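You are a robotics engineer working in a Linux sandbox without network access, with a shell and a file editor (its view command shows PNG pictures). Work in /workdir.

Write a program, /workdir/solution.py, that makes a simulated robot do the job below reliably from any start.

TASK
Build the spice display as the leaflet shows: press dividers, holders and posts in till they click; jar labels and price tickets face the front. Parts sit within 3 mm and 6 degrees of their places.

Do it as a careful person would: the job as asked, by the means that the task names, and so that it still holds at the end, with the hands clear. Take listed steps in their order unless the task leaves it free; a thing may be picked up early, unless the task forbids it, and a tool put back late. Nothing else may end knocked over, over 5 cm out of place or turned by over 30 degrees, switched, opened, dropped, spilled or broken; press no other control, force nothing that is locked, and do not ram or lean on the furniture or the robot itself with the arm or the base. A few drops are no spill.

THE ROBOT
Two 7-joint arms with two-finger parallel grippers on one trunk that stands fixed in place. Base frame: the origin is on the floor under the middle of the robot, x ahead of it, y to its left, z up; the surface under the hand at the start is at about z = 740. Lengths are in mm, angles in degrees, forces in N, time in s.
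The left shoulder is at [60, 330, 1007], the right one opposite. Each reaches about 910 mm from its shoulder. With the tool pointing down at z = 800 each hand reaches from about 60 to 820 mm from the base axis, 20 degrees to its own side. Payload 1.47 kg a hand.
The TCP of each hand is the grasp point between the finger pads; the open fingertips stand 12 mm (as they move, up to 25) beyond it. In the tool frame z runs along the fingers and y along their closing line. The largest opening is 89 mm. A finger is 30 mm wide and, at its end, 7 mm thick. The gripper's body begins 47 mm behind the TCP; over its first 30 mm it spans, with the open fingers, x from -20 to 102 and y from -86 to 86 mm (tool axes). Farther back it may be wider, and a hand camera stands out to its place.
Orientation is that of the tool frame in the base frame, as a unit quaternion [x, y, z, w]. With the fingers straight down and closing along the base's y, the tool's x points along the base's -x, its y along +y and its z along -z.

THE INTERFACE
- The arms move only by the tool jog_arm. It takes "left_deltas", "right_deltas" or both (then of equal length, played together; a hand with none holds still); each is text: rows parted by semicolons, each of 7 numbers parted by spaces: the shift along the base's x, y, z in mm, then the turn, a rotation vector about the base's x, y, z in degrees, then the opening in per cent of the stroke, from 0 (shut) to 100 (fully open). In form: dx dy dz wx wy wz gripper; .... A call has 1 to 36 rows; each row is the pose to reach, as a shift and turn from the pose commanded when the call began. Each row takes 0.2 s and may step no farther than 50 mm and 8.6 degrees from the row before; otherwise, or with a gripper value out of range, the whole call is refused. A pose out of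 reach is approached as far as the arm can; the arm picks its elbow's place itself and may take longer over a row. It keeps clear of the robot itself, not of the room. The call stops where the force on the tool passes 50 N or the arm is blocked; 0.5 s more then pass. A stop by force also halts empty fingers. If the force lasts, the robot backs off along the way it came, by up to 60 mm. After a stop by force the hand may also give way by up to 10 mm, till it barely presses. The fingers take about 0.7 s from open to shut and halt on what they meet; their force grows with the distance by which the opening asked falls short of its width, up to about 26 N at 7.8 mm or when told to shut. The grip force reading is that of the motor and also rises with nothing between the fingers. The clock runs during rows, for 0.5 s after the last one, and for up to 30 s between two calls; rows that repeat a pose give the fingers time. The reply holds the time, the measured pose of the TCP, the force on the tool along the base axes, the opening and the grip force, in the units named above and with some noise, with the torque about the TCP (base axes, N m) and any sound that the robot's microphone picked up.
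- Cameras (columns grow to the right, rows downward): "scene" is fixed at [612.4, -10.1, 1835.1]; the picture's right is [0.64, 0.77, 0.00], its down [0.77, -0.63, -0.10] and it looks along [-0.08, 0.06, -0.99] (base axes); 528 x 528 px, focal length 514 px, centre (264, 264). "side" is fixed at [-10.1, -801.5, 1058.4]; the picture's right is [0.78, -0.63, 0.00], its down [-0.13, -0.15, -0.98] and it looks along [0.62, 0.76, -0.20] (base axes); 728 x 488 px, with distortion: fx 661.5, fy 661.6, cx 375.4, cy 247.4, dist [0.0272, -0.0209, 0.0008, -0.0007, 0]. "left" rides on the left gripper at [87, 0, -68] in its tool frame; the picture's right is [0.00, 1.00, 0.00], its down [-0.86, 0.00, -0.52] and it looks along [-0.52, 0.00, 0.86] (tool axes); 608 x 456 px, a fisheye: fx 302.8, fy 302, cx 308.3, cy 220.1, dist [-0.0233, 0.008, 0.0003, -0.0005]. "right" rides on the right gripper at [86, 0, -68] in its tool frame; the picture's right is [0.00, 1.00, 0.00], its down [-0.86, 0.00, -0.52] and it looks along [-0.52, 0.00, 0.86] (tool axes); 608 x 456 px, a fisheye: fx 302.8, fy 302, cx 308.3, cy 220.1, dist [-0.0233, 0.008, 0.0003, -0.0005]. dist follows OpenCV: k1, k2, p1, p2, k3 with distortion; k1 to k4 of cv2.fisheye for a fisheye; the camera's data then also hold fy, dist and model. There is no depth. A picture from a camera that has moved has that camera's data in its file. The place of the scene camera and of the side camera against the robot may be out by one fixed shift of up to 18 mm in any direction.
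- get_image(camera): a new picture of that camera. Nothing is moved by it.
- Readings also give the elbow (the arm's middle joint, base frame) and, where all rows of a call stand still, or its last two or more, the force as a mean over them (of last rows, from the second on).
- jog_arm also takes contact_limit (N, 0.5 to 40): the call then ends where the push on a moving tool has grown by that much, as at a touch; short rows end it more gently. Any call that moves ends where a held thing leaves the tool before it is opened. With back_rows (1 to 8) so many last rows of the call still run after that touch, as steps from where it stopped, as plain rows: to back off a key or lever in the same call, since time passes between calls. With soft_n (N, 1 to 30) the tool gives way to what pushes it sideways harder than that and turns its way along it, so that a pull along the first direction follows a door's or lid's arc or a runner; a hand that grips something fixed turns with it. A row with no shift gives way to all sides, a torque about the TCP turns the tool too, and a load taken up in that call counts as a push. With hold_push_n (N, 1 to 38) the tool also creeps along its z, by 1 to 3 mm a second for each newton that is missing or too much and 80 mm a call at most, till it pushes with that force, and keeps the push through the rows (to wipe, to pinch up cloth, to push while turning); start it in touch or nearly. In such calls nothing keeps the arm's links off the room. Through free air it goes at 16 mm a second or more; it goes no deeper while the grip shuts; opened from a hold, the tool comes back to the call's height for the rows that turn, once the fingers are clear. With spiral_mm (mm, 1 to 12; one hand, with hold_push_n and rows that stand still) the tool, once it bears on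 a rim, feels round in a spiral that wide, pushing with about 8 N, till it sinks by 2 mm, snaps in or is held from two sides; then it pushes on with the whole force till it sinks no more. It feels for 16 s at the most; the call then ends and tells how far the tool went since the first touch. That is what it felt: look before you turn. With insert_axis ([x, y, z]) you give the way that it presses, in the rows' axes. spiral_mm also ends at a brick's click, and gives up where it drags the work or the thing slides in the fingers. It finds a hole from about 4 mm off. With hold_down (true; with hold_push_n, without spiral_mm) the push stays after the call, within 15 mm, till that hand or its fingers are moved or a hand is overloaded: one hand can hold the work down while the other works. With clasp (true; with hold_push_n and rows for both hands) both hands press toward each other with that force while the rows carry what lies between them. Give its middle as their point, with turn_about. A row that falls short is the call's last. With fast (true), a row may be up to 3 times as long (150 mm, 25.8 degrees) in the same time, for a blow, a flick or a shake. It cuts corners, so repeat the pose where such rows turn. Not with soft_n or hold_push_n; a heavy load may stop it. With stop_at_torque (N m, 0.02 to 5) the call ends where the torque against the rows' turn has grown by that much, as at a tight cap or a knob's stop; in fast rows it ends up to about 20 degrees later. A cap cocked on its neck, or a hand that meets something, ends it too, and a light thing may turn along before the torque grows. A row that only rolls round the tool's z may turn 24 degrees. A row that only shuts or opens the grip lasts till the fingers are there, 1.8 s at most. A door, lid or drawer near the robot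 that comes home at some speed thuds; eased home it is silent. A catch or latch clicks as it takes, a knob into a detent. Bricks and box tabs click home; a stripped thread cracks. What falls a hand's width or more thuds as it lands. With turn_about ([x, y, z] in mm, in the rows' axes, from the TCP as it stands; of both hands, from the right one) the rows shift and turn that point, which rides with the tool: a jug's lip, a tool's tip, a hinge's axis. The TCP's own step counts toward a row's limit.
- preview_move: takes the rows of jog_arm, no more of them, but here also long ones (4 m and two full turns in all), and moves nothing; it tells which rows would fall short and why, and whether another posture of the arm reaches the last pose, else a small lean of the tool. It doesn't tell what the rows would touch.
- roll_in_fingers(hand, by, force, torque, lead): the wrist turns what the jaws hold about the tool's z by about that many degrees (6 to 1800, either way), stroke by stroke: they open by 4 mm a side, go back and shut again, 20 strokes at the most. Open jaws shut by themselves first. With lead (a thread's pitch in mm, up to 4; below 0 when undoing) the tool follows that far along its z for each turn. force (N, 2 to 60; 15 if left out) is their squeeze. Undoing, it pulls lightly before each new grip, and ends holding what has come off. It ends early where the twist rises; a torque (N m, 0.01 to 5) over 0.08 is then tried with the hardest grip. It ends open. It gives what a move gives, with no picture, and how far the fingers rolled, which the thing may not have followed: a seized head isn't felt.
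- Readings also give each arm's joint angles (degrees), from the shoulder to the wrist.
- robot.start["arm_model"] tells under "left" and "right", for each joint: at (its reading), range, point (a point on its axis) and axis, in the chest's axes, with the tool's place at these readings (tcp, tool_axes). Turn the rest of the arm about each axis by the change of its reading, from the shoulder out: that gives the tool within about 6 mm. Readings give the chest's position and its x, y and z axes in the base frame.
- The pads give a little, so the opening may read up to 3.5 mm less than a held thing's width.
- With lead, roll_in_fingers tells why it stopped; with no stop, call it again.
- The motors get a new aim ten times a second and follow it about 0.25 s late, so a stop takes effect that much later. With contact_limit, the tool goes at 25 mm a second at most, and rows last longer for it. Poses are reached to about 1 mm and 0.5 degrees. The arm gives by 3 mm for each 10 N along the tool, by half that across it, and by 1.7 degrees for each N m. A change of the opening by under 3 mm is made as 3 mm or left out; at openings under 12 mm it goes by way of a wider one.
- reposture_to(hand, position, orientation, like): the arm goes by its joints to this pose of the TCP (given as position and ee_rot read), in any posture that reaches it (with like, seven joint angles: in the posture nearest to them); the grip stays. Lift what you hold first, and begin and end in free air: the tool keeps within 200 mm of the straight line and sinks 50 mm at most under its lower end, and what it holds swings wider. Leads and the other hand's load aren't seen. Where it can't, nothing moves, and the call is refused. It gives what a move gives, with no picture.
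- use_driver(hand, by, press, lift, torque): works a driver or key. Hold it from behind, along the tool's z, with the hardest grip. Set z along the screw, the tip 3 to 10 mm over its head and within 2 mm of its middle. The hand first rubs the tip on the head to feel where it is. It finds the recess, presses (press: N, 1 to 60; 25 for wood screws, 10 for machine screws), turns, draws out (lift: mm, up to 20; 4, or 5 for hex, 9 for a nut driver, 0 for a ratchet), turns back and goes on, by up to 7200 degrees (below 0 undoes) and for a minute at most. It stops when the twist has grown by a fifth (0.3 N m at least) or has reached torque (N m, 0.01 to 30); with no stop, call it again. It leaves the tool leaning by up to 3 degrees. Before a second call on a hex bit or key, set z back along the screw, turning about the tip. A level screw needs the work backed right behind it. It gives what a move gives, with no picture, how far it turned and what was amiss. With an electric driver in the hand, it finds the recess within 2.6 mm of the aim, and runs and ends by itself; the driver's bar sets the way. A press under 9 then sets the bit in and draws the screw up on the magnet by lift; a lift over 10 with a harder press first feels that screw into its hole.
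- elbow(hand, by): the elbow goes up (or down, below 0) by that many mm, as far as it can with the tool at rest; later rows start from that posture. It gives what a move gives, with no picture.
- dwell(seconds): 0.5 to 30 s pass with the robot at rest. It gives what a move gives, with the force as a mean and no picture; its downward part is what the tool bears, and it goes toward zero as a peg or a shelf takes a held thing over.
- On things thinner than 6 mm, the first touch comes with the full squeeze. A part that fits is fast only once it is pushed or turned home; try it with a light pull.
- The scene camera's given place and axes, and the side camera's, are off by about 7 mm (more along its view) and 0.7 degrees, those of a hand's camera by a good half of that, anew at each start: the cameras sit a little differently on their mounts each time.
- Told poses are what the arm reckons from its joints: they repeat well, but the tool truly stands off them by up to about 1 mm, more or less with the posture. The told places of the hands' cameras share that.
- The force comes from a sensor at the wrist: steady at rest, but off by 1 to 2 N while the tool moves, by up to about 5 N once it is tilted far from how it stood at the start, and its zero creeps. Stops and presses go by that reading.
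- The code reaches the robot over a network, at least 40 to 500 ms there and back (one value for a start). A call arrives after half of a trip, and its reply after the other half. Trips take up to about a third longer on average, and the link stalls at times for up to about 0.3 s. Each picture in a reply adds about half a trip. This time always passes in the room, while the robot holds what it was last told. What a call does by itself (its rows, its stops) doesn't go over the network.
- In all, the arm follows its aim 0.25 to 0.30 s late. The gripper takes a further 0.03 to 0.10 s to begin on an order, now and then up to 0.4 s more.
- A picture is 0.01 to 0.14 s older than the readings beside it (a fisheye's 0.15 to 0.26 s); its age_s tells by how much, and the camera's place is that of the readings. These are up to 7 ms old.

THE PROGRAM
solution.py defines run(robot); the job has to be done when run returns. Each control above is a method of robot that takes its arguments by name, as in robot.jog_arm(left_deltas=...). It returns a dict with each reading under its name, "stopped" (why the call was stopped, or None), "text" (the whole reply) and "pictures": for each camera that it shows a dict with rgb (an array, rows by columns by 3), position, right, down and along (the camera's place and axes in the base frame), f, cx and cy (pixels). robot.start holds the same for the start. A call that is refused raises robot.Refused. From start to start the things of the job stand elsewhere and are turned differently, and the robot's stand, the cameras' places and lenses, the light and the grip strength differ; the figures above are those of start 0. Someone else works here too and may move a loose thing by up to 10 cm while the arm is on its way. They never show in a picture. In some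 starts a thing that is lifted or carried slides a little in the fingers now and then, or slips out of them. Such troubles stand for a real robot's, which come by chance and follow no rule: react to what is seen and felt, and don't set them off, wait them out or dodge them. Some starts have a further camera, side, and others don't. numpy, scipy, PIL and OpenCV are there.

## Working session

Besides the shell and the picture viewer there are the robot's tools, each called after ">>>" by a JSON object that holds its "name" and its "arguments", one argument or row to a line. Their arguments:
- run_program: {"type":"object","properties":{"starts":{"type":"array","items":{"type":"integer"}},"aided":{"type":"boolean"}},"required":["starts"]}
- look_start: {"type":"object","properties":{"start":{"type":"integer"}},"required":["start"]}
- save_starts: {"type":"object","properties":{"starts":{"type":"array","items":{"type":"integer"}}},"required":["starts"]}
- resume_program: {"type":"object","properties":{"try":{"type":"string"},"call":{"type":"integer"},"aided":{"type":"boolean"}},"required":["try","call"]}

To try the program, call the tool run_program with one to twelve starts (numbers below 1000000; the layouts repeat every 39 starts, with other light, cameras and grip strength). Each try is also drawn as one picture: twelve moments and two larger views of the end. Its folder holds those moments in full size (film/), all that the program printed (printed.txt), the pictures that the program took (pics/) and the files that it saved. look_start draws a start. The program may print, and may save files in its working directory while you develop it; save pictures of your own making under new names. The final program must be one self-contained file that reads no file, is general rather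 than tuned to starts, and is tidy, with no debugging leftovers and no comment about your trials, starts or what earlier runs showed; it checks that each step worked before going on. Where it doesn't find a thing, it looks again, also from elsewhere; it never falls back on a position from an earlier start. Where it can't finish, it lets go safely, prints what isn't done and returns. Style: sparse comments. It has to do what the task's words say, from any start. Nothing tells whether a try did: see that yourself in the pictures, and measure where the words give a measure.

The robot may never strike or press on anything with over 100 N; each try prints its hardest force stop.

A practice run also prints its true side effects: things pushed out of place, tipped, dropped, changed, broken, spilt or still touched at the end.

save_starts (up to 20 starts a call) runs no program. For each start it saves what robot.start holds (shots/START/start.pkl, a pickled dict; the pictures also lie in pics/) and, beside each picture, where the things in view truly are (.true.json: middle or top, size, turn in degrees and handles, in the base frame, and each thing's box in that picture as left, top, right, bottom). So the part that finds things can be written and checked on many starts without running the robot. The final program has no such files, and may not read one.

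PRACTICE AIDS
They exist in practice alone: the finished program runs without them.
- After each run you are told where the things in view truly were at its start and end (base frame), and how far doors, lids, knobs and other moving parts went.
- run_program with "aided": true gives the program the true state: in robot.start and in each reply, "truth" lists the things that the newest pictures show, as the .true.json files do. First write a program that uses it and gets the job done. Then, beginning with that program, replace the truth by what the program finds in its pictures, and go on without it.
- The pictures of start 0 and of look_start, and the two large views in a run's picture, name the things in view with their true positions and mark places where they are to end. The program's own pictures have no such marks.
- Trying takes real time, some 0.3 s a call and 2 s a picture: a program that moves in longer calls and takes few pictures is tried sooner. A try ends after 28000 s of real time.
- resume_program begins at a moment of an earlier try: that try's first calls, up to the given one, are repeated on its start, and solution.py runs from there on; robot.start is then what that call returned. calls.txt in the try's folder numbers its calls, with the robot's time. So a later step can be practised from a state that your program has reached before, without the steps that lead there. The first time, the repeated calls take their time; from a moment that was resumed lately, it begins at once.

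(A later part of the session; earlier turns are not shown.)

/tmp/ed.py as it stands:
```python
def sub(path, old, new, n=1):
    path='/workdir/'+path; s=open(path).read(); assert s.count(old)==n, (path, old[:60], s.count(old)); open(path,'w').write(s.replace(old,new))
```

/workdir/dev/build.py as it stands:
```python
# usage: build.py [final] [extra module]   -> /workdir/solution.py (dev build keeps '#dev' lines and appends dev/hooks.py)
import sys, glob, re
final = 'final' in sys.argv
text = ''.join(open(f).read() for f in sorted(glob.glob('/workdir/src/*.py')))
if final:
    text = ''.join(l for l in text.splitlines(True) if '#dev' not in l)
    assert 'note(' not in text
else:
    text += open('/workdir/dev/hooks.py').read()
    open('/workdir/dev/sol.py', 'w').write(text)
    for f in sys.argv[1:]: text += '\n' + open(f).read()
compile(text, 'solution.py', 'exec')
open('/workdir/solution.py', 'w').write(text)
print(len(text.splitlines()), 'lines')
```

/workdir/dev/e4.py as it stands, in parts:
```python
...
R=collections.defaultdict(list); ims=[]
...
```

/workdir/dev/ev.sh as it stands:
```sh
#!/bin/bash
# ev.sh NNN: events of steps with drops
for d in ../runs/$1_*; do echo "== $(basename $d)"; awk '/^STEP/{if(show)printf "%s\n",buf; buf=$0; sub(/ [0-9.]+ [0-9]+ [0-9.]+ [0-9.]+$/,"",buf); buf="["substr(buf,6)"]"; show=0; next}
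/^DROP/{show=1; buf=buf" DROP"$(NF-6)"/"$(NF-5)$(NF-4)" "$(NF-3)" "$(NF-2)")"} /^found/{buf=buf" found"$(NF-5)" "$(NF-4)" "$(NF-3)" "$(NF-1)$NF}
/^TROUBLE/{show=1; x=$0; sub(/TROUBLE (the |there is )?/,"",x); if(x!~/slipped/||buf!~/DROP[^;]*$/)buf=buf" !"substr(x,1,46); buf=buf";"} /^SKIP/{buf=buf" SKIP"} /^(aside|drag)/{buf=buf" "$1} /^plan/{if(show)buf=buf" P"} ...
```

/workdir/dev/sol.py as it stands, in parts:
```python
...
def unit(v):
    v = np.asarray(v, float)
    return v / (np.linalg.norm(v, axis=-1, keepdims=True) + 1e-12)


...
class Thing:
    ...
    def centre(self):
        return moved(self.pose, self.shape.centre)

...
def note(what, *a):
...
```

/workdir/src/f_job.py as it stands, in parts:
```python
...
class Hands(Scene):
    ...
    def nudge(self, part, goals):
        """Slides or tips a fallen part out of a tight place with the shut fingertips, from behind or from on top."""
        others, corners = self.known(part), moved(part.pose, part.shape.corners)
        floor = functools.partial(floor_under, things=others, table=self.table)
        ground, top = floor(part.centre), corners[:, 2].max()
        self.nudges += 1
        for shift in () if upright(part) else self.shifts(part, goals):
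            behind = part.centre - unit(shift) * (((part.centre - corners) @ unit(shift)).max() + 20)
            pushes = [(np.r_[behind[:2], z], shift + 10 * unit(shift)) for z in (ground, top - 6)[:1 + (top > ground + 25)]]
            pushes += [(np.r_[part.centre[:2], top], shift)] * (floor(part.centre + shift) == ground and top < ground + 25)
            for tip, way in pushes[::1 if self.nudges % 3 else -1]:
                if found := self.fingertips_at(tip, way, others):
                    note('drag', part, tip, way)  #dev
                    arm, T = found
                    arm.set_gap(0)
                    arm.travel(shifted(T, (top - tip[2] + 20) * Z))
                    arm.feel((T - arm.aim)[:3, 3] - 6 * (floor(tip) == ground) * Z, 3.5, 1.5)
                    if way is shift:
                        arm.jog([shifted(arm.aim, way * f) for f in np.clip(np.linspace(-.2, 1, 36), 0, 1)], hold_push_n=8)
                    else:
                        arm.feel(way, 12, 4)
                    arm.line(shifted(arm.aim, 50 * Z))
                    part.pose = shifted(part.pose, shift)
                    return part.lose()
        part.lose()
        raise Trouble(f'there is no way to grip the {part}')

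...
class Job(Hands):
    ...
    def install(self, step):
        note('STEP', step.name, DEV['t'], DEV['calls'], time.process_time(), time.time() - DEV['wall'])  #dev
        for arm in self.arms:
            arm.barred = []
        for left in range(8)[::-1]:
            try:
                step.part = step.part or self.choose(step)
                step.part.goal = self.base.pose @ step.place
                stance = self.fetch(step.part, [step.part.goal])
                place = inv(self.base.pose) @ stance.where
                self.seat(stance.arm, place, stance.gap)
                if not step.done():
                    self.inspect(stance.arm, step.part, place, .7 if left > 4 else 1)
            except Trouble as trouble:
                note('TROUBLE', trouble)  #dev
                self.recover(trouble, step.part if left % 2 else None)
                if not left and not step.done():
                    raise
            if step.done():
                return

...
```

```bash
cd /workdir; python3 - <<'E'
import sys; sys.path.insert(0,'/tmp')
from ed import sub
sub('src/f_job.py','''- 6 * (floor(tip) == ground) * Z, 3.5, 1.5)''','''+ (-6 if floor(tip) == ground else 2) * Z, 3.5, 1.5)''')
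E
python3 dev/build.py; cd dev; cat t_job.py | head -70; (timeout 560 python3 t_job.py $(seq 0 19) > /tmp/j1.txt 2>&1 &); timeout 560 python3 t_job.py $(seq 20 38) > /tmp/j2.txt 2>&1; cat /tmp/j1.txt /tmp/j2.txt | cut -c1-170
```

```text
2358 lines
# offline: the whole job on the kinematic robot with perfect sight
import sys; sys.path.insert(0,'/workdir/dev')
from t_plan import *
import sol, traceback
class V: id=0
def dry(s,verbose=False,fall=None):
    job=world(s); fk=job.robot; rng=np.random.default_rng(s); out=[]; M=job.mats['parts mat']
    if s in (0,4,5,6,10,12,20,24,25,28,29,32,36):
        p=[p for p in job.parts if p.kind=='holder'][2]
        while True:
            T=M.pose@flat(rng.uniform(20,125),-rng.uniform(138,155),-6,90+rng.uniform(-45,45)+180*rng.integers(2))@pose(R=turn(Y,90)); p.pose=T@pose(-p.shape.centre)
            if min(apart(p,t) for t in job.known(p))>1: break
    obs=[]
    def look(self): return V()
    Arm.look=look
    def confirm(part,view,l=0): return True
    job.confirm=confirm; job.study=lambda p:None; job.review=lambda *a:None; job.anchor=lambda v:v; job.measure=lambda *a:True
    def hunt(p): raise RuntimeError('hunt')
    job.hunt=hunt
    def inspect(arm,part,place,strict):
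        job.observe(arm,part,place,.7*part.shape.hi[2]); part.placed=True
    job.inspect=inspect
    def observe(arm,part,place,h,again=0):
        goal=job.base.pose@place; v=Job.observe(job,arm,part,place,h,again); e=moved(arm.other.pose,CAMERA)-moved(goal,(0,0,30))
        obs.append('!' if len(v)<2 else '%.0f/%.0f/%.0f'%(min(a:=angle(e*(1,1,0),arm.pose[:3,1]*(1,1,0)),180-a),90-angle(e,Z),norm(e)/10)); return v
    job.observe=observe
    def grasp(arm,part,tcp,g):
        fk.width[arm.side]=g.width-.3; Job.grasp(job,arm,part,tcp,g)
    job.grasp=grasp
    def let_go(arm,gap,way): fk.width[arm.side]=0; Job.let_go(job,arm,gap,way)
    job.let_go=let_go
    def feel(self,way,force,speed):
        if force>20 and way[2]<0: job.clicks+=1; way=way+30*Z
        if force==3.5: return F(self,way+(6 if speed>1 else 9)*Z,force,speed)
        if force==3: 
            self.jog([shifted(self.aim,-20*Z)]); return True
        return F(self,way,force,speed)
    Arm.feel=feel
    def jog(self,poses,**o):
        if 'spiral_mm' in o: job.clicks+=1; return J(self,[shifted(self.aim,-11*Z)])
        return J(self,poses,**o)
    Arm.jog=jog
    def drag(part,goals):
        Job.nudge(job,part,goals); part.pose=at_rest(part,part.hints[-1],job.known(part),job.table); part.hints=[]; obs.append('DRAG')
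    job.nudge=drag
    def aside(part,spot): obs.append('ASIDE-'+part.kind); Job.put_aside(job,part,spot)
    job.put_aside=aside
    def rec(t,keep=None): obs.append('TROUBLE(%s)'%t); Job.recover(job,t,keep)
    job.recover=rec
    c0=time.process_time()
    for a in job.arms: a.park()
    if fall: return fall(job,obs)
    for st in job.steps():
        t=fk.t; obs.clear()
        try: job.install(st)
        except Trouble as e: obs.append('FAILED')
        o=[x for i,x in enumerate(obs) if x not in obs[:i]]
        if verbose or any(x[0] in '!DATF' or int(x.split('/')[0])>46 and st.kind not in ROUND or int(x.split('/')[1])>55 for x in o): out.append('%s %.0fs %s;'%(st.name,fk.t-t,' '.join(o)))
    print(s,job.base.pose[:2,3].astype(int),'T%.0f cpu%.0f'%(fk.t,time.process_time()-c0),*out,flush=True)
F=Arm.feel; J=Arm.jog
if __name__=='__main__':
    DEV['on']=False; DEV['echo']='e' in sys.argv
    for s in sys.argv[1:]:
        if s.isdigit():
            try: dry(int(s),'v' in sys.argv)
            except Exception: print(s,traceback.format_exc()[-900:])
0 [568  10] T723 cpu58
1 [618  60] T712 cpu50
2 [668 -40] T779 cpu96 holder 2 74s ASIDE-sign 15/28/29; front green jar 56s ASIDE-jar 35/38/33;
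3 [618  60] T807 cpu52
4 [518  60] T814 cpu73 holder 3 62s ASIDE-sign 0/38/29;
5 [618  10] T740 cpu40
6 [568 160] T763 cpu44
7 [568  60] T726 cpu60 holder 3 61s ASIDE-sign 0/28/24;
8 [518 110] T708 cpu44
20 [568  10] T715 cpu53
21 [568 110] T719 cpu54
22 [518  10] T707 cpu49
23 [568  10] T742 cpu48
24 [568  10] T714 cpu43
25 [618 -40] T765 cpu43
26 [468 -90] T702 cpu51
27 [518 160] T741 cpu42
28 [618  10] T772 cpu40
29 [568  10] T726 cpu39
30 [568  10] T718 cpu32
```

```bash
cd /workdir/dev; (timeout 570 python3 t_job.py $(seq 9 17) > /tmp/j1.txt 2>&1 &); timeout 570 python3 t_job.py 18 19 $(seq 31 38) > /tmp/j2.txt 2>&1; cat /tmp/j1.txt /tmp/j2.txt | cut -c1-170
```

```text
9 [618 160] T732 cpu68
10 [618  60] T763 cpu50 holder 3 102s ASIDE-sign 0/38/29;
11 [618 160] T702 cpu52
12 [568 -40] T744 cpu49
13 [618  60] T689 cpu37
14 [618  60] T733 cpu52
15 [618  60] T707 cpu49
16 [568  10] T710 cpu51
17 [568  10] T693 cpu40
18 [568 -40] T702 cpu68 holder 2 65s ASIDE-sign 0/28/29;
19 [618  60] T705 cpu38
31 [518 160] T818 cpu44
32 [618 110] T731 cpu52
33 [618  60] T750 cpu48
34 [568 110] T697 cpu41
35 [618 110] T735 cpu49 sign 67s ASIDE-sign 15/38/29;
36 [618 110] T792 cpu73 holder 3 68s ASIDE-sign 15/38/29;
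37 [518  60] T740 cpu43
38 [568 110] T676 cpu33
```

```bash
cd /workdir; cat dev/build.py; sed -n '1,/^class Prism/p' src/a_shapes.py; cat src/b_vision.py
```

```text
# usage: build.py [final] [extra module]   -> /workdir/solution.py (dev build keeps '#dev' lines and appends dev/hooks.py)
import sys, glob, re
final = 'final' in sys.argv
text = ''.join(open(f).read() for f in sorted(glob.glob('/workdir/src/*.py')))
if final:
    text = ''.join(l for l in text.splitlines(True) if '#dev' not in l)
    assert 'note(' not in text
else:
    text += open('/workdir/dev/hooks.py').read()
    open('/workdir/dev/sol.py', 'w').write(text)
    for f in sys.argv[1:]: text += '\n' + open(f).read()
compile(text, 'solution.py', 'exec')
open('/workdir/solution.py', 'w').write(text)
print(len(text.splitlines()), 'lines')
"""Builds the spice display: dividers, posts, holders, tickets, back jars, front jars, sign.

Lengths are in mm. A pose is a 4x4 matrix. A part's frame has its origin in the middle of the face
it stands on, z up, and -x to the front of the finished display.
"""
import contextlib
import functools
import itertools

import cv2
import numpy as np
from scipy import ndimage
from scipy.optimize import least_squares
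from scipy.spatial import cKDTree
from scipy.spatial.transform import Rotation

X, Y, Z = np.eye(3)
RNG = np.random.default_rng(0)


class Trouble(Exception):
    """A step did not work; the part has to be looked for and tried again."""


# ---------------------------------------------------------------- geometry

def unit(v):
    v = np.asarray(v, float)
    return v / (np.linalg.norm(v, axis=-1, keepdims=True) + 1e-12)


def norm(v):
    return np.linalg.norm(v, axis=-1)


def turn(axis, degrees):
    return Rotation.from_rotvec(np.radians(degrees) * np.asarray(axis, float)).as_matrix()


def rotvec(R):
    return Rotation.from_matrix(R[:3, :3]).as_rotvec(degrees=True)


def pose(p=(0, 0, 0), R=None):
    T = np.eye(4)
    T[:3, 3] = p
    if R is not None:
        T[:3, :3] = R
    return T


def flat(x, y, z, yaw=0.0):
    return pose((x, y, z), turn(Z, yaw))


def inv(T):
    return pose(-T[:3, :3].T @ T[:3, 3], T[:3, :3].T)


def moved(T, points):
    return np.asarray(points, float) @ T[:3, :3].T + T[:3, 3]


def shifted(T, d):
    return pose(T[:3, 3] + d, T[:3, :3])


def yaw_of(T):
    return np.degrees(np.arctan2(T[1, 0] - T[0, 1], T[0, 0] + T[1, 1]))


def angle(a, b):
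    return np.degrees(np.arccos(np.clip(unit(a) @ unit(b), -1, 1)))


def wrap(degrees):
    return (degrees + 180) % 360 - 180


def heading(degrees):
    a = np.radians(degrees)
    return np.stack([np.cos(a), np.sin(a), np.zeros_like(a)], -1)


def tool_axes(yaw, pitch=0.0):
    """Fingers down, camera looking toward the heading yaw; pitch swings the fingers that way."""
    return turn(Z, yaw) @ turn(Y, 180 - pitch)


# ---------------------------------------------------------------- shapes

class Prism:


# ---------------------------------------------------------------- pictures

class View:
    """A picture, its camera's place, and the robot's parts that may hide things in it."""

    def __init__(self, picture):
        u, _, vt = np.linalg.svd(np.array([picture[k] for k in ('right', 'down', 'along')], float).T)
        self.pose = pose(picture['position'], u @ vt)
        self.rgb = np.asarray(picture['rgb'], np.uint8)
        self.f = np.array([picture['f'], picture.get('fy', picture['f'])], float)
        self.c = np.array([picture['cx'], picture['cy']], float)
        self.fisheye = np.r_[picture['dist'][3::-1], 1] if picture.get('model') == 'fisheye' else None
        self.white, self.sag, self.blockers = np.full(3, 170.0), np.zeros(3), []

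    @property
    def eye(self):
        return self.pose[:3, 3]

    def project(self, points):
        q = (points - self.eye) @ self.pose[:3, :3]
        if self.fisheye is None:
            return q[..., :2] / np.maximum(q[..., 2:], 1) * self.f + self.c
        r = norm(q[..., :2]) + 1e-9
        t = np.minimum(np.arctan2(r, q[..., 2]), 1.8)
        return q[..., :2] * (t * np.polyval(self.fisheye, t * t) / r)[..., None] * self.f + self.c

    def rays(self, uv):
        xy = (uv - self.c) / self.f
        r = t = norm(xy) + 1e-9
        if self.fisheye is not None:
            for _ in range(5):
                t = r / np.polyval(self.fisheye, t * t)
            xy = xy * (np.tan(t) / r)[..., None]
        return unit(np.concatenate([xy, np.ones_like(xy[..., :1])], -1)) @ self.pose[:3, :3].T

    def on_level(self, uv, z):
        d = self.rays(uv)
        return self.eye + d * ((z - self.eye[2]) / np.minimum(d[..., 2], -1e-3))[..., None]

    def inside(self, uv, border=3):
        ok = ((uv > border) & (uv < np.array(self.rgb.shape[1::-1]) - 1 - border)).all(-1)
        return ok if self.fisheye is None else ok & (norm((uv - self.c) / self.f) < 1.04)


def sample(image, uv):
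    flat_uv = np.asarray(uv, np.float32).reshape(-1, 2)
    padded = np.resize(flat_uv, (len(flat_uv) // 512 + 1, 512, 2))
    values = cv2.remap(image, padded, None, cv2.INTER_LINEAR, borderMode=cv2.BORDER_REPLICATE)
    return values.reshape(-1, *image.shape[2:])[:len(flat_uv)].reshape(uv.shape[:-1] + image.shape[2:])


def unhidden(eye, points, things, grow=0.0):
    free = np.ones(len(points), bool)
    d = points - eye
    for thing in things:
        to_centre = thing.centre - eye
        nearest = d * np.clip(d @ to_centre / (d * d).sum(1), 0, 1)[:, None]
        test = free & (norm(nearest - to_centre) < thing.shape.radius + grow)
        if test.any():
            T = inv(thing.pose)
            free[test] = ~thing.shape.crossed(moved(T, eye), moved(T, points[test]), grow, 2.5 + 2 * grow).any(1)
    return free


# ---------------------------------------------------------------- the base's holes

HOLE_POINTS = HOLES * (1, 1, 0)


def dark_spots(view):
    """Middles of small round spots that are much darker than a bright surround."""
    grey = view.rgb.astype(np.float32).mean(2)
    disc = cv2.getStructuringElement(cv2.MORPH_ELLIPSE, (9, 9) if view.fisheye is None else (25, 25))
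    surround = cv2.morphologyEx(cv2.GaussianBlur(grey, (0, 0), 1), cv2.MORPH_CLOSE, disc)
    depth = 1 - cv2.GaussianBlur(grey, (0, 0), .6) / np.maximum(surround, 1)
    labels, _ = ndimage.label((depth > .3) & (surround > .55 * np.percentile(grey, 90)))
    spots = []
    for i, window in enumerate(ndimage.find_objects(labels), 1):
        mask = labels[window] == i
        if 2 < mask.sum() < 450 and mask.mean() > .5 and max(mask.shape) < 2.6 * min(mask.shape):
            weight = mask * np.minimum(depth[window] - .3, .1)
            spots.append(np.add(ndimage.center_of_mass(weight), [s.start for s in window])[::-1])
    return np.reshape(spots, (-1, 2))


def match_holes(view, z):
    """The base pose at height z that puts most of its holes on dark spots, and how many."""
    spots = view.on_level(dark_spots(view), z)
    spots = spots[norm(spots - view.eye) < 1500]
    best = 0, None
    for yaw in np.arange(-60, 60.1, 1.5):
        votes = (spots[:, None] - HOLE_POINTS @ turn(Z, yaw).T).reshape(-1, 3)
        for near in sorted(cKDTree(votes).query_ball_point(votes, 5.5), key=len)[-1:]:
            score = len(near) - norm(votes[near].std(0)) / 5
            if score > best[0]:
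                best = score, flat(*votes[near].mean(0), yaw)
    return best


def calibrate(sets, base):
    """Each camera's place on its hand and the base's pose, from sets of views of different turn and tilt.

    Also tells how many views of each set showed the holes.
    """
    views = [(k, view) for k, views in enumerate(sets) for view in views]
    told = [inv(views[0].anchor) @ views[0].pose for views in sets]
    rims = (HOLE_POINTS[:, None] + 5 * heading(np.arange(4) * 90)).reshape(-1, 3)
    spots, pairs = [dark_spots(view) for _, view in views], []
    weights = np.r_[np.zeros(4), np.tile([.03] * 3 + [.4] * 3, len(sets)), np.full(3 * len(views), .4)]

    def unpack(x):
        return base @ flat(*x[:4]), [M @ pose(m[:3], turn(m[3:], 1)) for M, m in zip(told, x[4:].reshape(-1, 6))]

    def holes(x):
        B, mounts = unpack(x[:4 + 6 * len(sets)])
        for (k, view), sag in zip(views, x[4 + 6 * len(sets):].reshape(-1, 3)):
            view.pose = shifted(view.anchor @ mounts[k], sag)
            yield view.project(moved(B, HOLE_POINTS))

    def paired(view, B, uv, seen, limit):
        whole = unhidden(view.eye, moved(B, rims), view.blockers + [Thing('base', B)]).reshape(-1, 4).all(1)
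        return pair_up(np.where(whole[:, None], uv, -99), seen, limit)

    def misses(x):
        return np.concatenate([(uv[i] - seen).ravel() for uv, (i, seen) in zip(holes(x), pairs)] + [x * weights])

    for (_, view), seen in zip(views, spots):
        count, own = match_holes(view, base[2, 3])
        limit = 7 * (count > 5 and norm(own[:3, 3] - base[:3, 3]) < 60)
        own = own if limit else base
        pairs.append(paired(view, own, view.project(moved(own, HOLE_POINTS)), seen, limit))
    x = np.zeros(len(weights))
    for limit in (3, 1.2, 1.0):
        x = least_squares(misses, x, loss='soft_l1', f_scale=.3).x
        B, mounts = unpack(x[:4 + 6 * len(sets)])
        pairs = [paired(view, B, uv, seen, limit) for (_, view), uv, seen in zip(views, holes(x), spots)]
    note('calibrated', x[4:4 + 6 * len(sets)], [len(i) for i, _ in pairs], misses(x).std())  #dev
    return B, mounts, [sum(len(i) >= 6 for (j, _), (i, _) in zip(views, pairs) if j == k) for k in range(len(sets))]


def pair_up(expected, seen, limit):
    if not len(seen):
        return np.zeros(0, int), np.zeros((0, 2))
    distance, index = cKDTree(seen).query(expected)
    return np.flatnonzero(distance < limit), seen[index[distance < limit]]


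def plate_colour(views, base):
    points = moved(base, [(x, y, 0) for x in (-56, -25, -8, 8) for y in range(-95, 96, 10)])
    colours = np.concatenate([sample(view.rgb, uv[view.inside(uv) & unhidden(view.eye, points, view.blockers, 3)])
                              for view in views for uv in [view.project(points)]]).astype(float)
    return np.median(colours[colours.sum(1) >= np.median(colours.sum(1))], 0)
```

```bash
cd /workdir; cat dev/x_cfg.py dev/x_drop.py; python3 - <<'E'
import sys; sys.path.insert(0,'/tmp')
from ed import sub
sub('src/f_job.py','''    except Trouble as trouble:
        print(f'Stopped: {trouble}. Not done:',''','''    except Exception as trouble:
        note('CRASH' * (not isinstance(trouble, Trouble)), __import__('traceback').format_exc())  #dev
        print(f'Stopped: {trouble}. Not done:',''')
E
```

```text
SEED, STEP_LIMIT, RUN_LIMIT = 7, 450, 1900
DROPS = lambda kind, R: int(R.random() < {'divider': .4, 'post': .8, 'holder': .35, 'ticket': .7, 'jar': .4, 'sign': .6}[kind])
KEEP = lambda s: s.kind not in ('jar', 'sign')


# ---- forced drops, for practice only
import re as _re
_START = int(_re.search(r'start(\d+)', os.getcwd()).group(1)) if 'start' in os.getcwd() else 0
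_R = np.random.default_rng(_START + SEED)
DEV.update(drops=0, carry=False)
_follow, _travel, _steps, _install2 = Arm.follow, Arm.travel, Job.steps, Job.install


def _dropping(self, poses):
    if self.held and DEV['drops'] > 0 and DEV['carry'] and self.held is DEV['step'].part and (DEV['carry'] == 'align' or _R.random() < .25):
        DEV['drops'] -= 1
        u = _R.random(); n = len(poses) if u < .35 else int(_R.integers(0, 4)) if u < .6 else int(_R.integers(0, len(poses) + 1))
        _follow(self, poses[:n])
        part, self.held = self.held, None
        log('DROP', part, n, len(poses), ps(part.pose))
        self.set_gap(self.width + 14, 3)
        self.held = part
        DEV['until'] = DEV['t'] + STEP_LIMIT
        raise Slipped(self)
    return _follow(self, poses)


def _travelling(self, goal):
    import sys
    name = sys._getframe(1).f_code.co_name
    DEV['carry'] = self.held and name in ('align', 'hand_over') and name
    try:
        return _travel(self, goal)
    finally:
        DEV['carry'] = False


def _install3(self, step):
    DEV['step'] = step
    DEV['drops'] = DROPS(step.kind, _R)
    return _install2(self, step)


Arm.follow, Arm.travel, Job.install = _dropping, _travelling, _install3
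Job.steps = lambda self: [s for s in _steps(self) if KEEP(s)]
```

```bash
cd /workdir; cat > dev/x_cfg.py <<'E'

SEED, STEP_LIMIT, RUN_LIMIT = 11, 450, 2400
DROPS = lambda kind, R: int(R.random() < {'divider': .1, 'post': .2, 'holder': .55, 'ticket': .45, 'jar': .25, 'sign': .8}[kind])
KEEP = lambda s: True
E
python3 dev/build.py dev/x_cfg.py dev/x_drop.py; df -h /workdir | tail -1; du -sh runs
```

```text
2407 lines
/dev/vda        252G  8.0G   74G  10% /
6.1G	runs
```

>>> {"name": "run_program", "arguments": {
  "starts": [3,5,11,14,18,23,27,30],
  "aided": true
}}

```text
start 3: the program ran to its end; ended at 396 s after 142 calls; force stops 0; side effects: none; picture: runs/022_start3/film.png
truly, at the start (base frame, mm): header sign middle [664.0, -240.0, 779.0], turned -90.0 degrees; red price ticket middle [498.0, 280.0, 770.0], turned -90.0 degrees; chilli flake jar middle [698.0, 360.0, 794.0], turned -76.0 degrees; chilli flake jar middle [598.0, 440.0, 794.0], turned -112.0 degrees; yellow price ticket middle [498.0, 440.0, 770.0], turned -90.0 degrees; five spice jar middle [698.0, 280.0, 794.0], turned -82.0 degrees; five spice jar middle [598.0, 360.0, 794.0], turned -65.0 degrees; green price ticket middle [498.0, 360.0, 770.0], turned -90.0 degrees; green pepper jar middle [698.0, 440.0, 794.0], turned -100.0 degrees; green pepper jar middle [598.0, 280.0, 794.0], turned -107.0 degrees; lane divider middle [518.0, -162.0, 768.0], turned -90.0 degrees; lane divider middle [518.0, -214.0, 768.0], turned -90.0 degrees; lane divider middle [518.0, -266.0, 768.0], turned -90.0 degrees; lane divider middle [518.0, -318.0, 768.0], turned -90.0 degrees; ticket holder middle [711.0, -90.0, 746.0], turned 6.0 degrees; ticket holder middle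 [672.0, -382.0, 746.0], turned -11.0 degrees
truly, at the end (base frame, mm): header sign middle [664.0, -240.0, 779.0], turned -90.0 degrees; red price ticket middle [498.0, 280.0, 770.0], turned -90.0 degrees; chilli flake jar middle [698.0, 360.0, 794.0], turned -76.0 degrees; chilli flake jar middle [598.0, 440.0, 794.0], turned -112.0 degrees; yellow price ticket middle [498.0, 440.0, 770.0], turned -90.0 degrees; five spice jar middle [698.0, 280.0, 794.0], turned -82.0 degrees; five spice jar middle [598.0, 360.0, 794.0], turned -65.0 degrees; green price ticket middle [498.0, 360.0, 770.0], turned -90.0 degrees; green pepper jar middle [698.0, 440.0, 794.0], turned -100.0 degrees; green pepper jar middle [598.0, 280.0, 794.0], turned -107.0 degrees; lane divider middle [610.0, 147.0, 774.0], turned -90.0 degrees; lane divider middle [610.0, 89.0, 774.0], turned -90.0 degrees; lane divider middle [610.0, 31.0, 774.0], turned -90.0 degrees; lane divider middle [610.0, -27.0, 774.0], turned -90.0 degrees; ticket holder middle [711.0, -90.0, 746.0], turned 6.0 degrees; ticket holder middle [672.0, -382.0, 746.0], turned -11.0 degrees
Stopped: can't multiply sequence by non-int of type 'numpy.bool'. Not done: post 1, post 2, holder 1, holder 2, holder 3, red ticket, yellow ticket, green ticket, back yellow jar, back red jar, back green jar, front yellow jar, front red jar, front green jar, sign

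start 5: the program ran to its end; ended at 773 s after 245 calls; force stops 0; side effects: none; picture: runs/022_start5/film.png
truly, at the start (base frame, mm): header sign middle [664.0, -290.0, 779.0], turned -90.0 degrees; red price ticket middle [498.0, 230.0, 770.0], turned -90.0 degrees; chilli flake jar middle [698.0, 310.0, 794.0], turned -76.0 degrees; chilli flake jar middle [598.0, 390.0, 794.0], turned -112.0 degrees; yellow price ticket middle [498.0, 390.0, 770.0], turned -90.0 degrees; five spice jar middle [698.0, 230.0, 794.0], turned -82.0 degrees; five spice jar middle [598.0, 310.0, 794.0], turned -65.0 degrees; green price ticket middle [498.0, 310.0, 770.0], turned -90.0 degrees; green pepper jar middle [698.0, 390.0, 794.0], turned -100.0 degrees; green pepper jar middle [598.0, 230.0, 794.0], turned -107.0 degrees; lane divider middle [518.0, -212.0, 768.0], turned -90.0 degrees; lane divider middle [518.0, -264.0, 768.0], turned -90.0 degrees; lane divider middle [518.0, -316.0, 768.0], turned -90.0 degrees; lane divider middle [518.0, -368.0, 768.0], turned -90.0 degrees; ticket holder middle [613.0, -208.0, 758.0], turned -90.0 degrees; ticket holder middle [613.0, -290.0, 758.0], turned -90.0 degrees
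truly, at the end (base frame, mm): header sign middle [664.0, -290.0, 779.0], turned -90.0 degrees; red price ticket middle [498.0, 230.0, 770.0], turned -90.0 degrees; chilli flake jar middle [698.0, 310.0, 794.0], turned -76.0 degrees; chilli flake jar middle [598.0, 390.0, 794.0], turned -112.0 degrees; yellow price ticket middle [498.0, 390.0, 770.0], turned -90.0 degrees; five spice jar middle [698.0, 230.0, 794.0], turned -82.0 degrees; five spice jar middle [598.0, 310.0, 794.0], turned -65.0 degrees; green price ticket middle [498.0, 310.0, 770.0], turned -90.0 degrees; green pepper jar middle [698.0, 390.0, 794.0], turned -100.0 degrees; green pepper jar middle [598.0, 230.0, 794.0], turned -107.0 degrees; lane divider middle [610.0, 97.0, 774.0], turned -90.0 degrees; lane divider middle [610.0, 39.0, 774.0], turned -90.0 degrees; lane divider middle [610.0, -19.0, 774.0], turned -90.0 degrees; lane divider middle [610.0, -77.0, 774.0], turned -90.0 degrees; ticket holder middle [613.0, -208.0, 758.0], turned -90.0 degrees; ticket holder middle [570.0, -49.0, 784.0], turned 63.0 degrees
Stopped: can't multiply sequence by non-int of type 'numpy.bool'. Not done: holder 1, holder 2, holder 3, red ticket, yellow ticket, green ticket, back yellow jar, back red jar, back green jar, front yellow jar, front red jar, front green jar, sign

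start 11: the program ran to its end; ended at 1611 s after 584 calls; force stops 0; side effects: none; picture: runs/022_start11/film.png
truly, at the start (base frame, mm): header sign middle [664.0, -140.0, 779.0], turned -90.0 degrees; red price ticket middle [498.0, 380.0, 770.0], turned -90.0 degrees; chilli flake jar middle [698.0, 460.0, 794.0], turned -76.0 degrees; chilli flake jar middle [598.0, 540.0, 794.0], turned -112.0 degrees; yellow price ticket middle [498.0, 540.0, 770.0], turned -90.0 degrees; five spice jar middle [698.0, 380.0, 794.0], turned -82.0 degrees; five spice jar middle [598.0, 460.0, 794.0], turned -65.0 degrees; green price ticket middle [498.0, 460.0, 770.0], turned -90.0 degrees; green pepper jar middle [698.0, 540.0, 794.0], turned -100.0 degrees; green pepper jar middle [598.0, 380.0, 794.0], turned -107.0 degrees; lane divider middle [518.0, -62.0, 768.0], turned -90.0 degrees; lane divider middle [518.0, -114.0, 768.0], turned -90.0 degrees; lane divider middle [518.0, -166.0, 768.0], turned -90.0 degrees; lane divider middle [518.0, -218.0, 768.0], turned -90.0 degrees; ticket holder middle [613.0, -58.0, 758.0], turned -90.0 degrees; ticket holder middle [613.0, -140.0, 758.0], turned -90.0 degrees
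truly, at the end (base frame, mm): header sign middle [687.0, 160.0, 901.0], turned -90.0 degrees; red price ticket middle [549.0, 219.0, 780.0], turned -90.0 degrees; chilli flake jar middle [639.0, 218.0, 800.0], turned -90.0 degrees; chilli flake jar middle [587.0, 218.0, 800.0], turned -91.0 degrees; yellow price ticket middle [549.0, 161.0, 780.0], turned -90.0 degrees; five spice jar middle [587.0, 160.0, 800.0], turned -90.0 degrees; five spice jar middle [640.0, 160.0, 800.0], turned -90.0 degrees; green price ticket middle [550.0, 102.0, 780.0], turned -90.0 degrees; green pepper jar middle [588.0, 102.0, 800.0], turned -90.0 degrees; green pepper jar middle [639.0, 103.0, 800.0], turned -90.0 degrees; lane divider middle [610.0, 247.0, 774.0], turned -90.0 degrees; lane divider middle [610.0, 189.0, 774.0], turned -90.0 degrees; lane divider middle [610.0, 131.0, 774.0], turned -90.0 degrees; lane divider middle [610.0, 73.0, 774.0], turned -90.0 degrees; ticket holder middle [548.0, 218.0, 764.0], turned -90.0 degrees; ticket holder middle [548.0, 161.0, 764.0], turned -90.0 degrees
The display is built.

start 14: the program ran to its end; ended at 1966 s after 721 calls; force stops 0; side effects: spice red on the floor; picture: runs/022_start14/film.png
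truly, at the start (base frame, mm): header sign middle [664.0, -240.0, 779.0], turned -90.0 degrees; red price ticket middle [498.0, 280.0, 770.0], turned -90.0 degrees; chilli flake jar middle [698.0, 360.0, 794.0], turned -76.0 degrees; chilli flake jar middle [598.0, 440.0, 794.0], turned -112.0 degrees; yellow price ticket middle [498.0, 440.0, 770.0], turned -90.0 degrees; five spice jar middle [698.0, 280.0, 794.0], turned -82.0 degrees; five spice jar middle [598.0, 360.0, 794.0], turned -65.0 degrees; green price ticket middle [498.0, 360.0, 770.0], turned -90.0 degrees; green pepper jar middle [698.0, 440.0, 794.0], turned -100.0 degrees; green pepper jar middle [598.0, 280.0, 794.0], turned -107.0 degrees; lane divider middle [518.0, -162.0, 768.0], turned -90.0 degrees; lane divider middle [518.0, -214.0, 768.0], turned -90.0 degrees; lane divider middle [518.0, -266.0, 768.0], turned -90.0 degrees; lane divider middle [518.0, -318.0, 768.0], turned -90.0 degrees; ticket holder middle [613.0, -158.0, 758.0], turned -90.0 degrees; ticket holder middle [657.0, -391.0, 746.0], turned -176.0 degrees
truly, at the end (base frame, mm): header sign middle [686.0, 60.0, 901.0], turned 90.0 degrees; red price ticket middle [548.0, 118.0, 780.0], turned -90.0 degrees; chilli flake jar middle [639.0, 118.0, 800.0], turned -89.0 degrees; chilli flake jar middle [562.0, 757.0, 23.0], turned 6.0 degrees; yellow price ticket middle [549.0, 61.0, 780.0], turned -90.0 degrees; five spice jar middle [587.0, 60.0, 800.0], turned -91.0 degrees; five spice jar middle [639.0, 60.0, 800.0], turned -90.0 degrees; green price ticket middle [549.0, 2.0, 780.0], turned -90.0 degrees; green pepper jar middle [587.0, 2.0, 800.0], turned -89.0 degrees; green pepper jar middle [640.0, 3.0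, 800.0], turned -90.0 degrees; lane divider middle [610.0, 147.0, 774.0], turned -90.0 degrees; lane divider middle [610.0, 89.0, 774.0], turned -90.0 degrees; lane divider middle [610.0, 31.0, 774.0], turned -90.0 degrees; lane divider middle [610.0, -27.0, 774.0], turned -90.0 degrees; ticket holder middle [548.0, 118.0, 764.0], turned 90.0 degrees; ticket holder middle [548.0, 2.0, 764.0], turned 90.0 degrees
Not done: front red jar dev step limit
The display is built.

start 18: the program ran to its end; ended at 1533 s after 585 calls; force stops 0; side effects: none; picture: runs/022_start18/film.png
truly, at the start (base frame, mm): header sign middle [597.0, -354.0, 779.0], turned -87.0 degrees; red price ticket middle [448.0, 180.0, 770.0], turned -90.0 degrees; chilli flake jar middle [648.0, 260.0, 794.0], turned -76.0 degrees; chilli flake jar middle [548.0, 340.0, 794.0], turned -112.0 degrees; yellow price ticket middle [448.0, 340.0, 770.0], turned -90.0 degrees; five spice jar middle [648.0, 180.0, 794.0], turned -82.0 degrees; five spice jar middle [548.0, 260.0, 794.0], turned -65.0 degrees; green price ticket middle [448.0, 260.0, 770.0], turned -90.0 degrees; green pepper jar middle [648.0, 340.0, 794.0], turned -100.0 degrees; green pepper jar middle [548.0, 180.0, 794.0], turned -107.0 degrees; lane divider middle [468.0, -262.0, 768.0], turned -90.0 degrees; lane divider middle [468.0, -314.0, 768.0], turned -90.0 degrees; lane divider middle [468.0, -366.0, 768.0], turned -90.0 degrees; lane divider middle [468.0, -418.0, 768.0], turned -90.0 degrees; ticket holder middle [563.0, -258.0, 758.0], turned -90.0 degrees; ticket holder middle [563.0, -340.0, 758.0], turned -90.0 degrees
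truly, at the end (base frame, mm): header sign middle [636.0, -40.0, 901.0], turned -90.0 degrees; red price ticket middle [500.0, 18.0, 780.0], turned -90.0 degrees; chilli flake jar middle [590.0, 18.0, 800.0], turned -91.0 degrees; chilli flake jar middle [538.0, 18.0, 800.0], turned -90.0 degrees; yellow price ticket middle [498.0, -40.0, 780.0], turned -90.0 degrees; five spice jar middle [538.0, -40.0, 800.0], turned -91.0 degrees; five spice jar middle [591.0, -39.0, 800.0], turned -90.0 degrees; green price ticket middle [500.0, -98.0, 780.0], turned -90.0 degrees; green pepper jar middle [537.0, -98.0, 800.0], turned -91.0 degrees; green pepper jar middle [590.0, -97.0, 800.0], turned -90.0 degrees; lane divider middle [560.0, 47.0, 774.0], turned -90.0 degrees; lane divider middle [560.0, -11.0, 774.0], turned -90.0 degrees; lane divider middle [560.0, -69.0, 774.0], turned -90.0 degrees; lane divider middle [560.0, -127.0, 774.0], turned -90.0 degrees; ticket holder middle [499.0, 18.0, 764.0], turned -90.0 degrees; ticket holder middle [498.0, -39.0, 764.0], turned -90.0 degrees
The display is built.

start 23: the program ran to its end; ended at 1578 s after 600 calls; force stops 0; side effects: none; picture: runs/022_start23/film.png
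truly, at the start (base frame, mm): header sign middle [614.0, -290.0, 779.0], turned -90.0 degrees; red price ticket middle [448.0, 230.0, 770.0], turned -90.0 degrees; chilli flake jar middle [648.0, 310.0, 794.0], turned -76.0 degrees; chilli flake jar middle [548.0, 390.0, 794.0], turned -112.0 degrees; yellow price ticket middle [448.0, 390.0, 770.0], turned -90.0 degrees; five spice jar middle [660.0, 230.0, 794.0], turned -16.0 degrees; five spice jar middle [548.0, 310.0, 794.0], turned -65.0 degrees; green price ticket middle [448.0, 310.0, 770.0], turned -90.0 degrees; green pepper jar middle [658.0, 399.0, 794.0], turned -48.0 degrees; green pepper jar middle [548.0, 230.0, 794.0], turned -107.0 degrees; lane divider middle [468.0, -212.0, 768.0], turned -90.0 degrees; lane divider middle [468.0, -264.0, 768.0], turned -90.0 degrees; lane divider middle [468.0, -316.0, 768.0], turned -90.0 degrees; lane divider middle [468.0, -368.0, 768.0], turned -90.0 degrees; ticket holder middle [563.0, -208.0, 758.0], turned -90.0 degrees; ticket holder middle [590.0, -440.0, 746.0], turned 166.0 degrees
truly, at the end (base frame, mm): header sign middle [637.0, 10.0, 901.0], turned -90.0 degrees; red price ticket middle [498.0, 69.0, 780.0], turned -91.0 degrees; chilli flake jar middle [590.0, 69.0, 800.0], turned -91.0 degrees; chilli flake jar middle [538.0, 68.0, 800.0], turned -90.0 degrees; yellow price ticket middle [498.0, 10.0, 780.0], turned -90.0 degrees; five spice jar middle [537.0, 10.0, 800.0], turned -91.0 degrees; five spice jar middle [590.0, 11.0, 800.0], turned -91.0 degrees; green price ticket middle [498.0, -47.0, 780.0], turned -90.0 degrees; green pepper jar middle [588.0, -47.0, 800.0], turned -91.0 degrees; green pepper jar middle [537.0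, -47.0, 800.0], turned -91.0 degrees; lane divider middle [560.0, 98.0, 774.0], turned -90.0 degrees; lane divider middle [560.0, 40.0, 774.0], turned -90.0 degrees; lane divider middle [560.0, -18.0, 774.0], turned -90.0 degrees; lane divider middle [560.0, -76.0, 774.0], turned -90.0 degrees; ticket holder middle [498.0, 69.0, 764.0], turned -90.0 degrees; ticket holder middle [498.0, 10.0, 764.0], turned 90.0 degrees
The display is built.

start 27: the program ran to its end; ended at 1759 s after 574 calls; force stops 0; side effects: none; picture: runs/022_start27/film.png
truly, at the start (base frame, mm): header sign middle [573.0, -183.0, 779.0], turned 100.0 degrees; red price ticket middle [398.0, 380.0, 770.0], turned -90.0 degrees; chilli flake jar middle [598.0, 460.0, 794.0], turned -76.0 degrees; chilli flake jar middle [498.0, 540.0, 794.0], turned -112.0 degrees; yellow price ticket middle [398.0, 540.0, 770.0], turned -90.0 degrees; five spice jar middle [598.0, 380.0, 794.0], turned -82.0 degrees; five spice jar middle [498.0, 460.0, 794.0], turned -65.0 degrees; green price ticket middle [398.0, 460.0, 770.0], turned -90.0 degrees; green pepper jar middle [598.0, 540.0, 794.0], turned -100.0 degrees; green pepper jar middle [498.0, 380.0, 794.0], turned -107.0 degrees; lane divider middle [418.0, -62.0, 768.0], turned -90.0 degrees; lane divider middle [418.0, -114.0, 768.0], turned -90.0 degrees; lane divider middle [418.0, -166.0, 768.0], turned -90.0 degrees; lane divider middle [418.0, -218.0, 768.0], turned -90.0 degrees; ticket holder middle [513.0, -58.0, 758.0], turned -90.0 degrees; ticket holder middle [513.0, -140.0, 758.0], turned -90.0 degrees
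truly, at the end (base frame, mm): header sign middle [550.0, -204.0, 768.0], turned 105.0 degrees; red price ticket middle [449.0, 218.0, 780.0], turned -90.0 degrees; chilli flake jar middle [540.0, 218.0, 800.0], turned -91.0 degrees; chilli flake jar middle [488.0, 219.0, 800.0], turned -90.0 degrees; yellow price ticket middle [449.0, 160.0, 780.0], turned -90.0 degrees; five spice jar middle [488.0, 161.0, 800.0], turned -91.0 degrees; five spice jar middle [539.0, 159.0, 800.0], turned -91.0 degrees; green price ticket middle [448.0, 104.0, 780.0], turned -90.0 degrees; green pepper jar middle [540.0, 102.0, 800.0], turned -90.0 degrees; green pepper jar middle [488.0, 102.0, 800.0], turned -90.0 degrees; lane divider middle [510.0, 247.0, 774.0], turned -90.0 degrees; lane divider middle [510.0, 189.0, 774.0], turned -90.0 degrees; lane divider middle [510.0, 131.0, 774.0], turned -90.0 degrees; lane divider middle [510.0, 73.0, 774.0], turned -90.0 degrees; ticket holder middle [448.0, 219.0, 764.0], turned -90.0 degrees; ticket holder middle [448.0, 103.0, 764.0], turned -90.0 degrees
Stopped: can't multiply sequence by non-int of type 'numpy.bool'. Not done: sign

start 30: the program ran to its end; ended at 1393 s after 556 calls; force stops 0; side effects: none; picture: runs/022_start30/film.png
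truly, at the start (base frame, mm): header sign middle [614.0, -290.0, 779.0], turned -90.0 degrees; red price ticket middle [445.0, 227.0, 770.0], turned -88.0 degrees; chilli flake jar middle [641.0, 315.0, 794.0], turned -74.0 degrees; chilli flake jar middle [538.0, 391.0, 794.0], turned -110.0 degrees; yellow price ticket middle [438.0, 387.0, 770.0], turned -88.0 degrees; five spice jar middle [645.0, 235.0, 794.0], turned -80.0 degrees; five spice jar middle [541.0, 311.0, 794.0], turned -63.0 degrees; green price ticket middle [441.0, 307.0, 770.0], turned -88.0 degrees; green pepper jar middle [649.0, 402.0, 794.0], turned 173.0 degrees; green pepper jar middle [545.0, 231.0, 794.0], turned -105.0 degrees; lane divider middle [468.0, -212.0, 768.0], turned -90.0 degrees; lane divider middle [468.0, -264.0, 768.0], turned -90.0 degrees; lane divider middle [468.0, -316.0, 768.0], turned -90.0 degrees; lane divider middle [468.0, -368.0, 768.0], turned -90.0 degrees; ticket holder middle [563.0, -208.0, 758.0], turned -90.0 degrees; ticket holder middle [588.0, -434.0, 746.0], turned -3.0 degrees
truly, at the end (base frame, mm): header sign middle [637.0, 11.0, 901.0], turned -90.0 degrees; red price ticket middle [499.0, 69.0, 780.0], turned -90.0 degrees; chilli flake jar middle [589.0, 68.0, 800.0], turned -91.0 degrees; chilli flake jar middle [538.0, 68.0, 800.0], turned -89.0 degrees; yellow price ticket middle [499.0, 10.0, 780.0], turned -90.0 degrees; five spice jar middle [537.0, 11.0, 800.0], turned -89.0 degrees; five spice jar middle [590.0, 10.0, 800.0], turned -91.0 degrees; green price ticket middle [499.0, -47.0, 780.0], turned -90.0 degrees; green pepper jar middle [537.0, -48.0, 800.0], turned -89.0 degrees; green pepper jar middle [590.0,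 -47.0, 800.0], turned -90.0 degrees; lane divider middle [560.0, 97.0, 774.0], turned -90.0 degrees; lane divider middle [560.0, 39.0, 774.0], turned -90.0 degrees; lane divider middle [560.0, -19.0, 774.0], turned -90.0 degrees; lane divider middle [560.0, -77.0, 774.0], turned -90.0 degrees; ticket holder middle [498.0, 69.0, 764.0], turned -90.0 degrees; ticket holder middle [498.0, -48.0, 764.0], turned 90.0 degrees
The display is built.
```

```bash
cd /workdir; python3 - <<'E'
import sys; sys.path.insert(0,'/tmp')
from ed import sub
sub('src/f_job.py','''            pushes = [(np.r_[behind[:2], z], shift + 10 * unit(shift)) for z in (ground, top - 6)[:1 + (top > ground + 25)]]
            pushes += [(np.r_[part.centre[:2], top], shift)] * (floor(part.centre + shift) == ground and top < ground + 25)
''','''            pushes = [(np.r_[behind[:2], ground], shift + 10 * unit(shift))]
            if top > ground + 25:
                pushes.append((np.r_[behind[:2], top - 6], shift + 10 * unit(shift)))
            elif floor(part.centre + shift) == ground:
                pushes.append((np.r_[part.centre[:2], top], shift))
''')
E
grep -n "\] \* (" src/*.py | cut -c1-150; python3 dev/build.py; cd dev; bash ev.sh 022 | cut -c1-420; for s in 3 5 27; do grep "^DROP\|^found" ../runs/022_start$s/log.txt | tail -2; done
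```

```text
src/a_shapes.py:124:        parts = [(lift(ring, h), out[np.searchsorted(run, s) - 1], run[-1] * (hi - lo))]
src/a_shapes.py:196:    return np.r_[[(0, -50)], arc[::-1] * (1, -1) + (29.5, -40), arc + (29.5, 40), [(0, 50)]]
src/b_vision.py:27:        return q[..., :2] * (t * np.polyval(self.fisheye, t * t) / r)[..., None] * self.f + self.c
src/b_vision2.py:183:        across = along[:, ::-1] * (1, -1)
src/b_vision3.py:149:        up = unit(T[2, :3] * (1, 1, 0))
src/c_arms.py:272:            self.barred += [goal] * (not isinstance(trouble, Slipped))
src/d_plan.py:147:    middle = give.arm.rig.base.pose[:3, 3] * (1, 0, 1)
src/f_job.py:106:        arm.grip = pose(off[:3, 3] * (1, 0, 1), turn(Y, rotvec(off)[1])) @ inv(grasp.tcp)
src/f_job.py:228:                options += [(length / 8 + 2 * max(far - 670, 0) - room, length * way)] * (length % 30 == 0)
2362 lines
== 022_start11
[divider 3] DROP0/20(518.1 -165.4 767.4); found(518.3 -165.7 752.9 t0.4)1.08 P OK
[holder 1] DROP1/25(613.1 -57.1 772.4); found(613.3 -57.0 752.6 t0.9)1.15 P OK
[holder 3] DROP3/26(613.3 -222.3 804.5); found(613.4 -221.7 752.9 t0.6)1.16 P OK
[red ticket] DROP6/18(497.6 381.0 817.2); found(497.9 380.6 752.7 t0.0)1.17 P OK
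[yellow ticket] DROP23/23(548.9 160.9 790.9); found(550.2 161.8 762.8 t2.7)0.93 P OK
[green ticket] DROP5/23(497.1 460.3 816.7); found(498.3 459.7 752.7 t0.0)1.19 P OK
[back yellow jar] DROP27/27(639.5 161.4 809.6); found(639.5 160.9 758.4 t0.1)1.16 P OK
[sign] DROP1/24(664.3 -139.2 772.5); found(664.9 -139.1 752.5 t0.1)1.24 P OK
== 022_start14
[divider 2] DROP20/20(609.8 89.8 776.8); found(610.4 89.9 759.2 t0.1)1.14 P OK
[divider 4] DROP20/20(609.5 -26.1 776.5); found(610.2 -26.3 759.0 t0.1)1.14 P OK
[holder 1] DROP25/25(548.6 118.4 776.2); found(478.3 120.2 745.6 t90.0)1.17 P miss OK
[red ticket] DROP8/18(508.4 248.2 815.6); found(508.0 248.4 751.8 t0.1)1.08 P OK
[front red jar] DROP4/28(597.6 440.9 818.2); !red jar was not found; SKIP
[sign] DROP16/24(675.4 -89.1 905.7); found(667.9 -73.7 798.0 t32.1)1.2 P OK
== 022_start18
[divider 1] DROP0/21(468.1 -262.2 766.7); found(468.6 -262.4 752.6 t0.1)1.13 P OK
[divider 4] DROP2/20(468.4 -418.1 781.1); found(468.8 -418.3 752.9 t0.3)1.1 P OK
[post 2] DROP22/22(637.2 -120.0 778.2); found(636.8 -120.0 759.1 t0.0)1.04 P OK
[green ticket] DROP18/23(498.5 -97.1 816.9); found(501.3 -97.7 762.0 t4.4)1.04 P OK
[back yellow jar] DROP11/27(552.8 222.7 871.2); found(599.9 241.1 774.9 t90.0)0.92 found(558.1 385.3 762.8 t90.0)1.01 aside P P OK
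== 022_start23
[divider 1] DROP2/21(467.8 -212.2 780.9); found(467.8 -212.8 751.3 t0.2)1.08 P OK
[holder 1] DROP6/25(562.9 -208.4 841.5); found(562.3 -208.3 751.6 t1.0)1.19 P miss OK
[yellow ticket] DROP2/23(448.0 390.5 783.1); found(450.5 390.7 750.6 t4.6)1.06 P OK
[back yellow jar] DROP3/27(547.8 310.4 800.3); found(548.3 310.2 751.6 t0.1)1.14 P OK
[back green jar] DROP34/34(588.6 -47.7 809.2); found(588.1 -48.6 757.6 t0.1)1.17 P OK
[sign] DROP24/24(636.1 9.0 901.7); found(635.1 10.1 873.0 t1.1)1.16 P OK
== 022_start27
[post 2] DROP16/22(586.4 81.5 828.0); found(586.8 80.8 758.7 t0.3)1.09 P OK
[holder 1] DROP1/25(513.3 -58.7 772.6); found(513.5 -57.6 752.3 t1.8)1.11 P OK
[holder 2] DROP27/27(449.4 158.4 776.6); found(429.2 159.0 763.3 t90.0)1.25 P OK
[yellow ticket] DROP0/23(398.2 541.3 765.5); found(397.9 542.1 751.3 t0.0)0.99 P OK
[green ticket] DROP23/23(449.5 102.0 790.1); found(450.2 93.3 770.5 t27.0)1.01 P miss OK
[front red jar] DROP28/28(488.2 218.8 808.5); found(487.0 217.8 757.4 t0.0)1.1 P OK
[sign] DROP10/25(573.0 -183.5 906.0); found(574.7 -197.9 779.6 t115.7)1.21
== 022_start3
[post 1] !post slipped out of the fingers; found(557.5 165.0 746.0 t90.0)0.96
== 022_start30
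[post 2] !post slipped out of the fingers; found(636.1 -69.9 759.3 t0.1)1.16 P OK
[holder 1] DROP1/25(562.6 -208.9 772.4); found(563.2 -207.5 752.5 t1.8)1.19 P OK
[yellow ticket] DROP1/23(439.2 387.6 771.9); found(438.6 387.2 752.2 t0.0)1.08 P OK
[back green jar] DROP20/27(589.0 -47.9 870.6); found(591.8 -47.2 758.1 t0.1)1.18 P OK
[sign] DROP3/24(614.1 -290.0 801.6); found(614.5 -289.6 752.2 t0.1)1.25 P OK
== 022_start5
[divider 3] DROP20/20(609.7 -17.9 777.4); found(609.9 -18.6 759.5 t0.1)1.21 P OK
[post 1] DROP1/22(716.4 -229.5 803.0); found(716.3 -229.4 761.6 t0.0)0.98 P OK
[post 2] DROP19/22(685.9 -70.3 796.5); found(686.4 -69.8 759.4 t0.1)1.2 P OK
[holder 1] DROP14/27(575.5 -75.3 841.2); found(572.3 -53.9 765.4 t0.0)0.75 !no way to grip the holder; found(568.8 -54.6 783.8 t90.0)1.08
found holder (710.8 -83.8 745.2 y95.8 t90.0) 1.18
found post (557.5 165.0 746.0 y179.9 t90.0) 0.96
found holder (572.3 -53.9 765.4 y-6.4 t0.0) 0.75
found holder (568.8 -54.6 783.8 y163.4 t90.0) 1.08
DROP sign 10 25 (573.0 -183.5 906.0 y9.6 t0.4)
found sign (574.7 -197.9 779.6 y13.6 t115.7) 1.21
```

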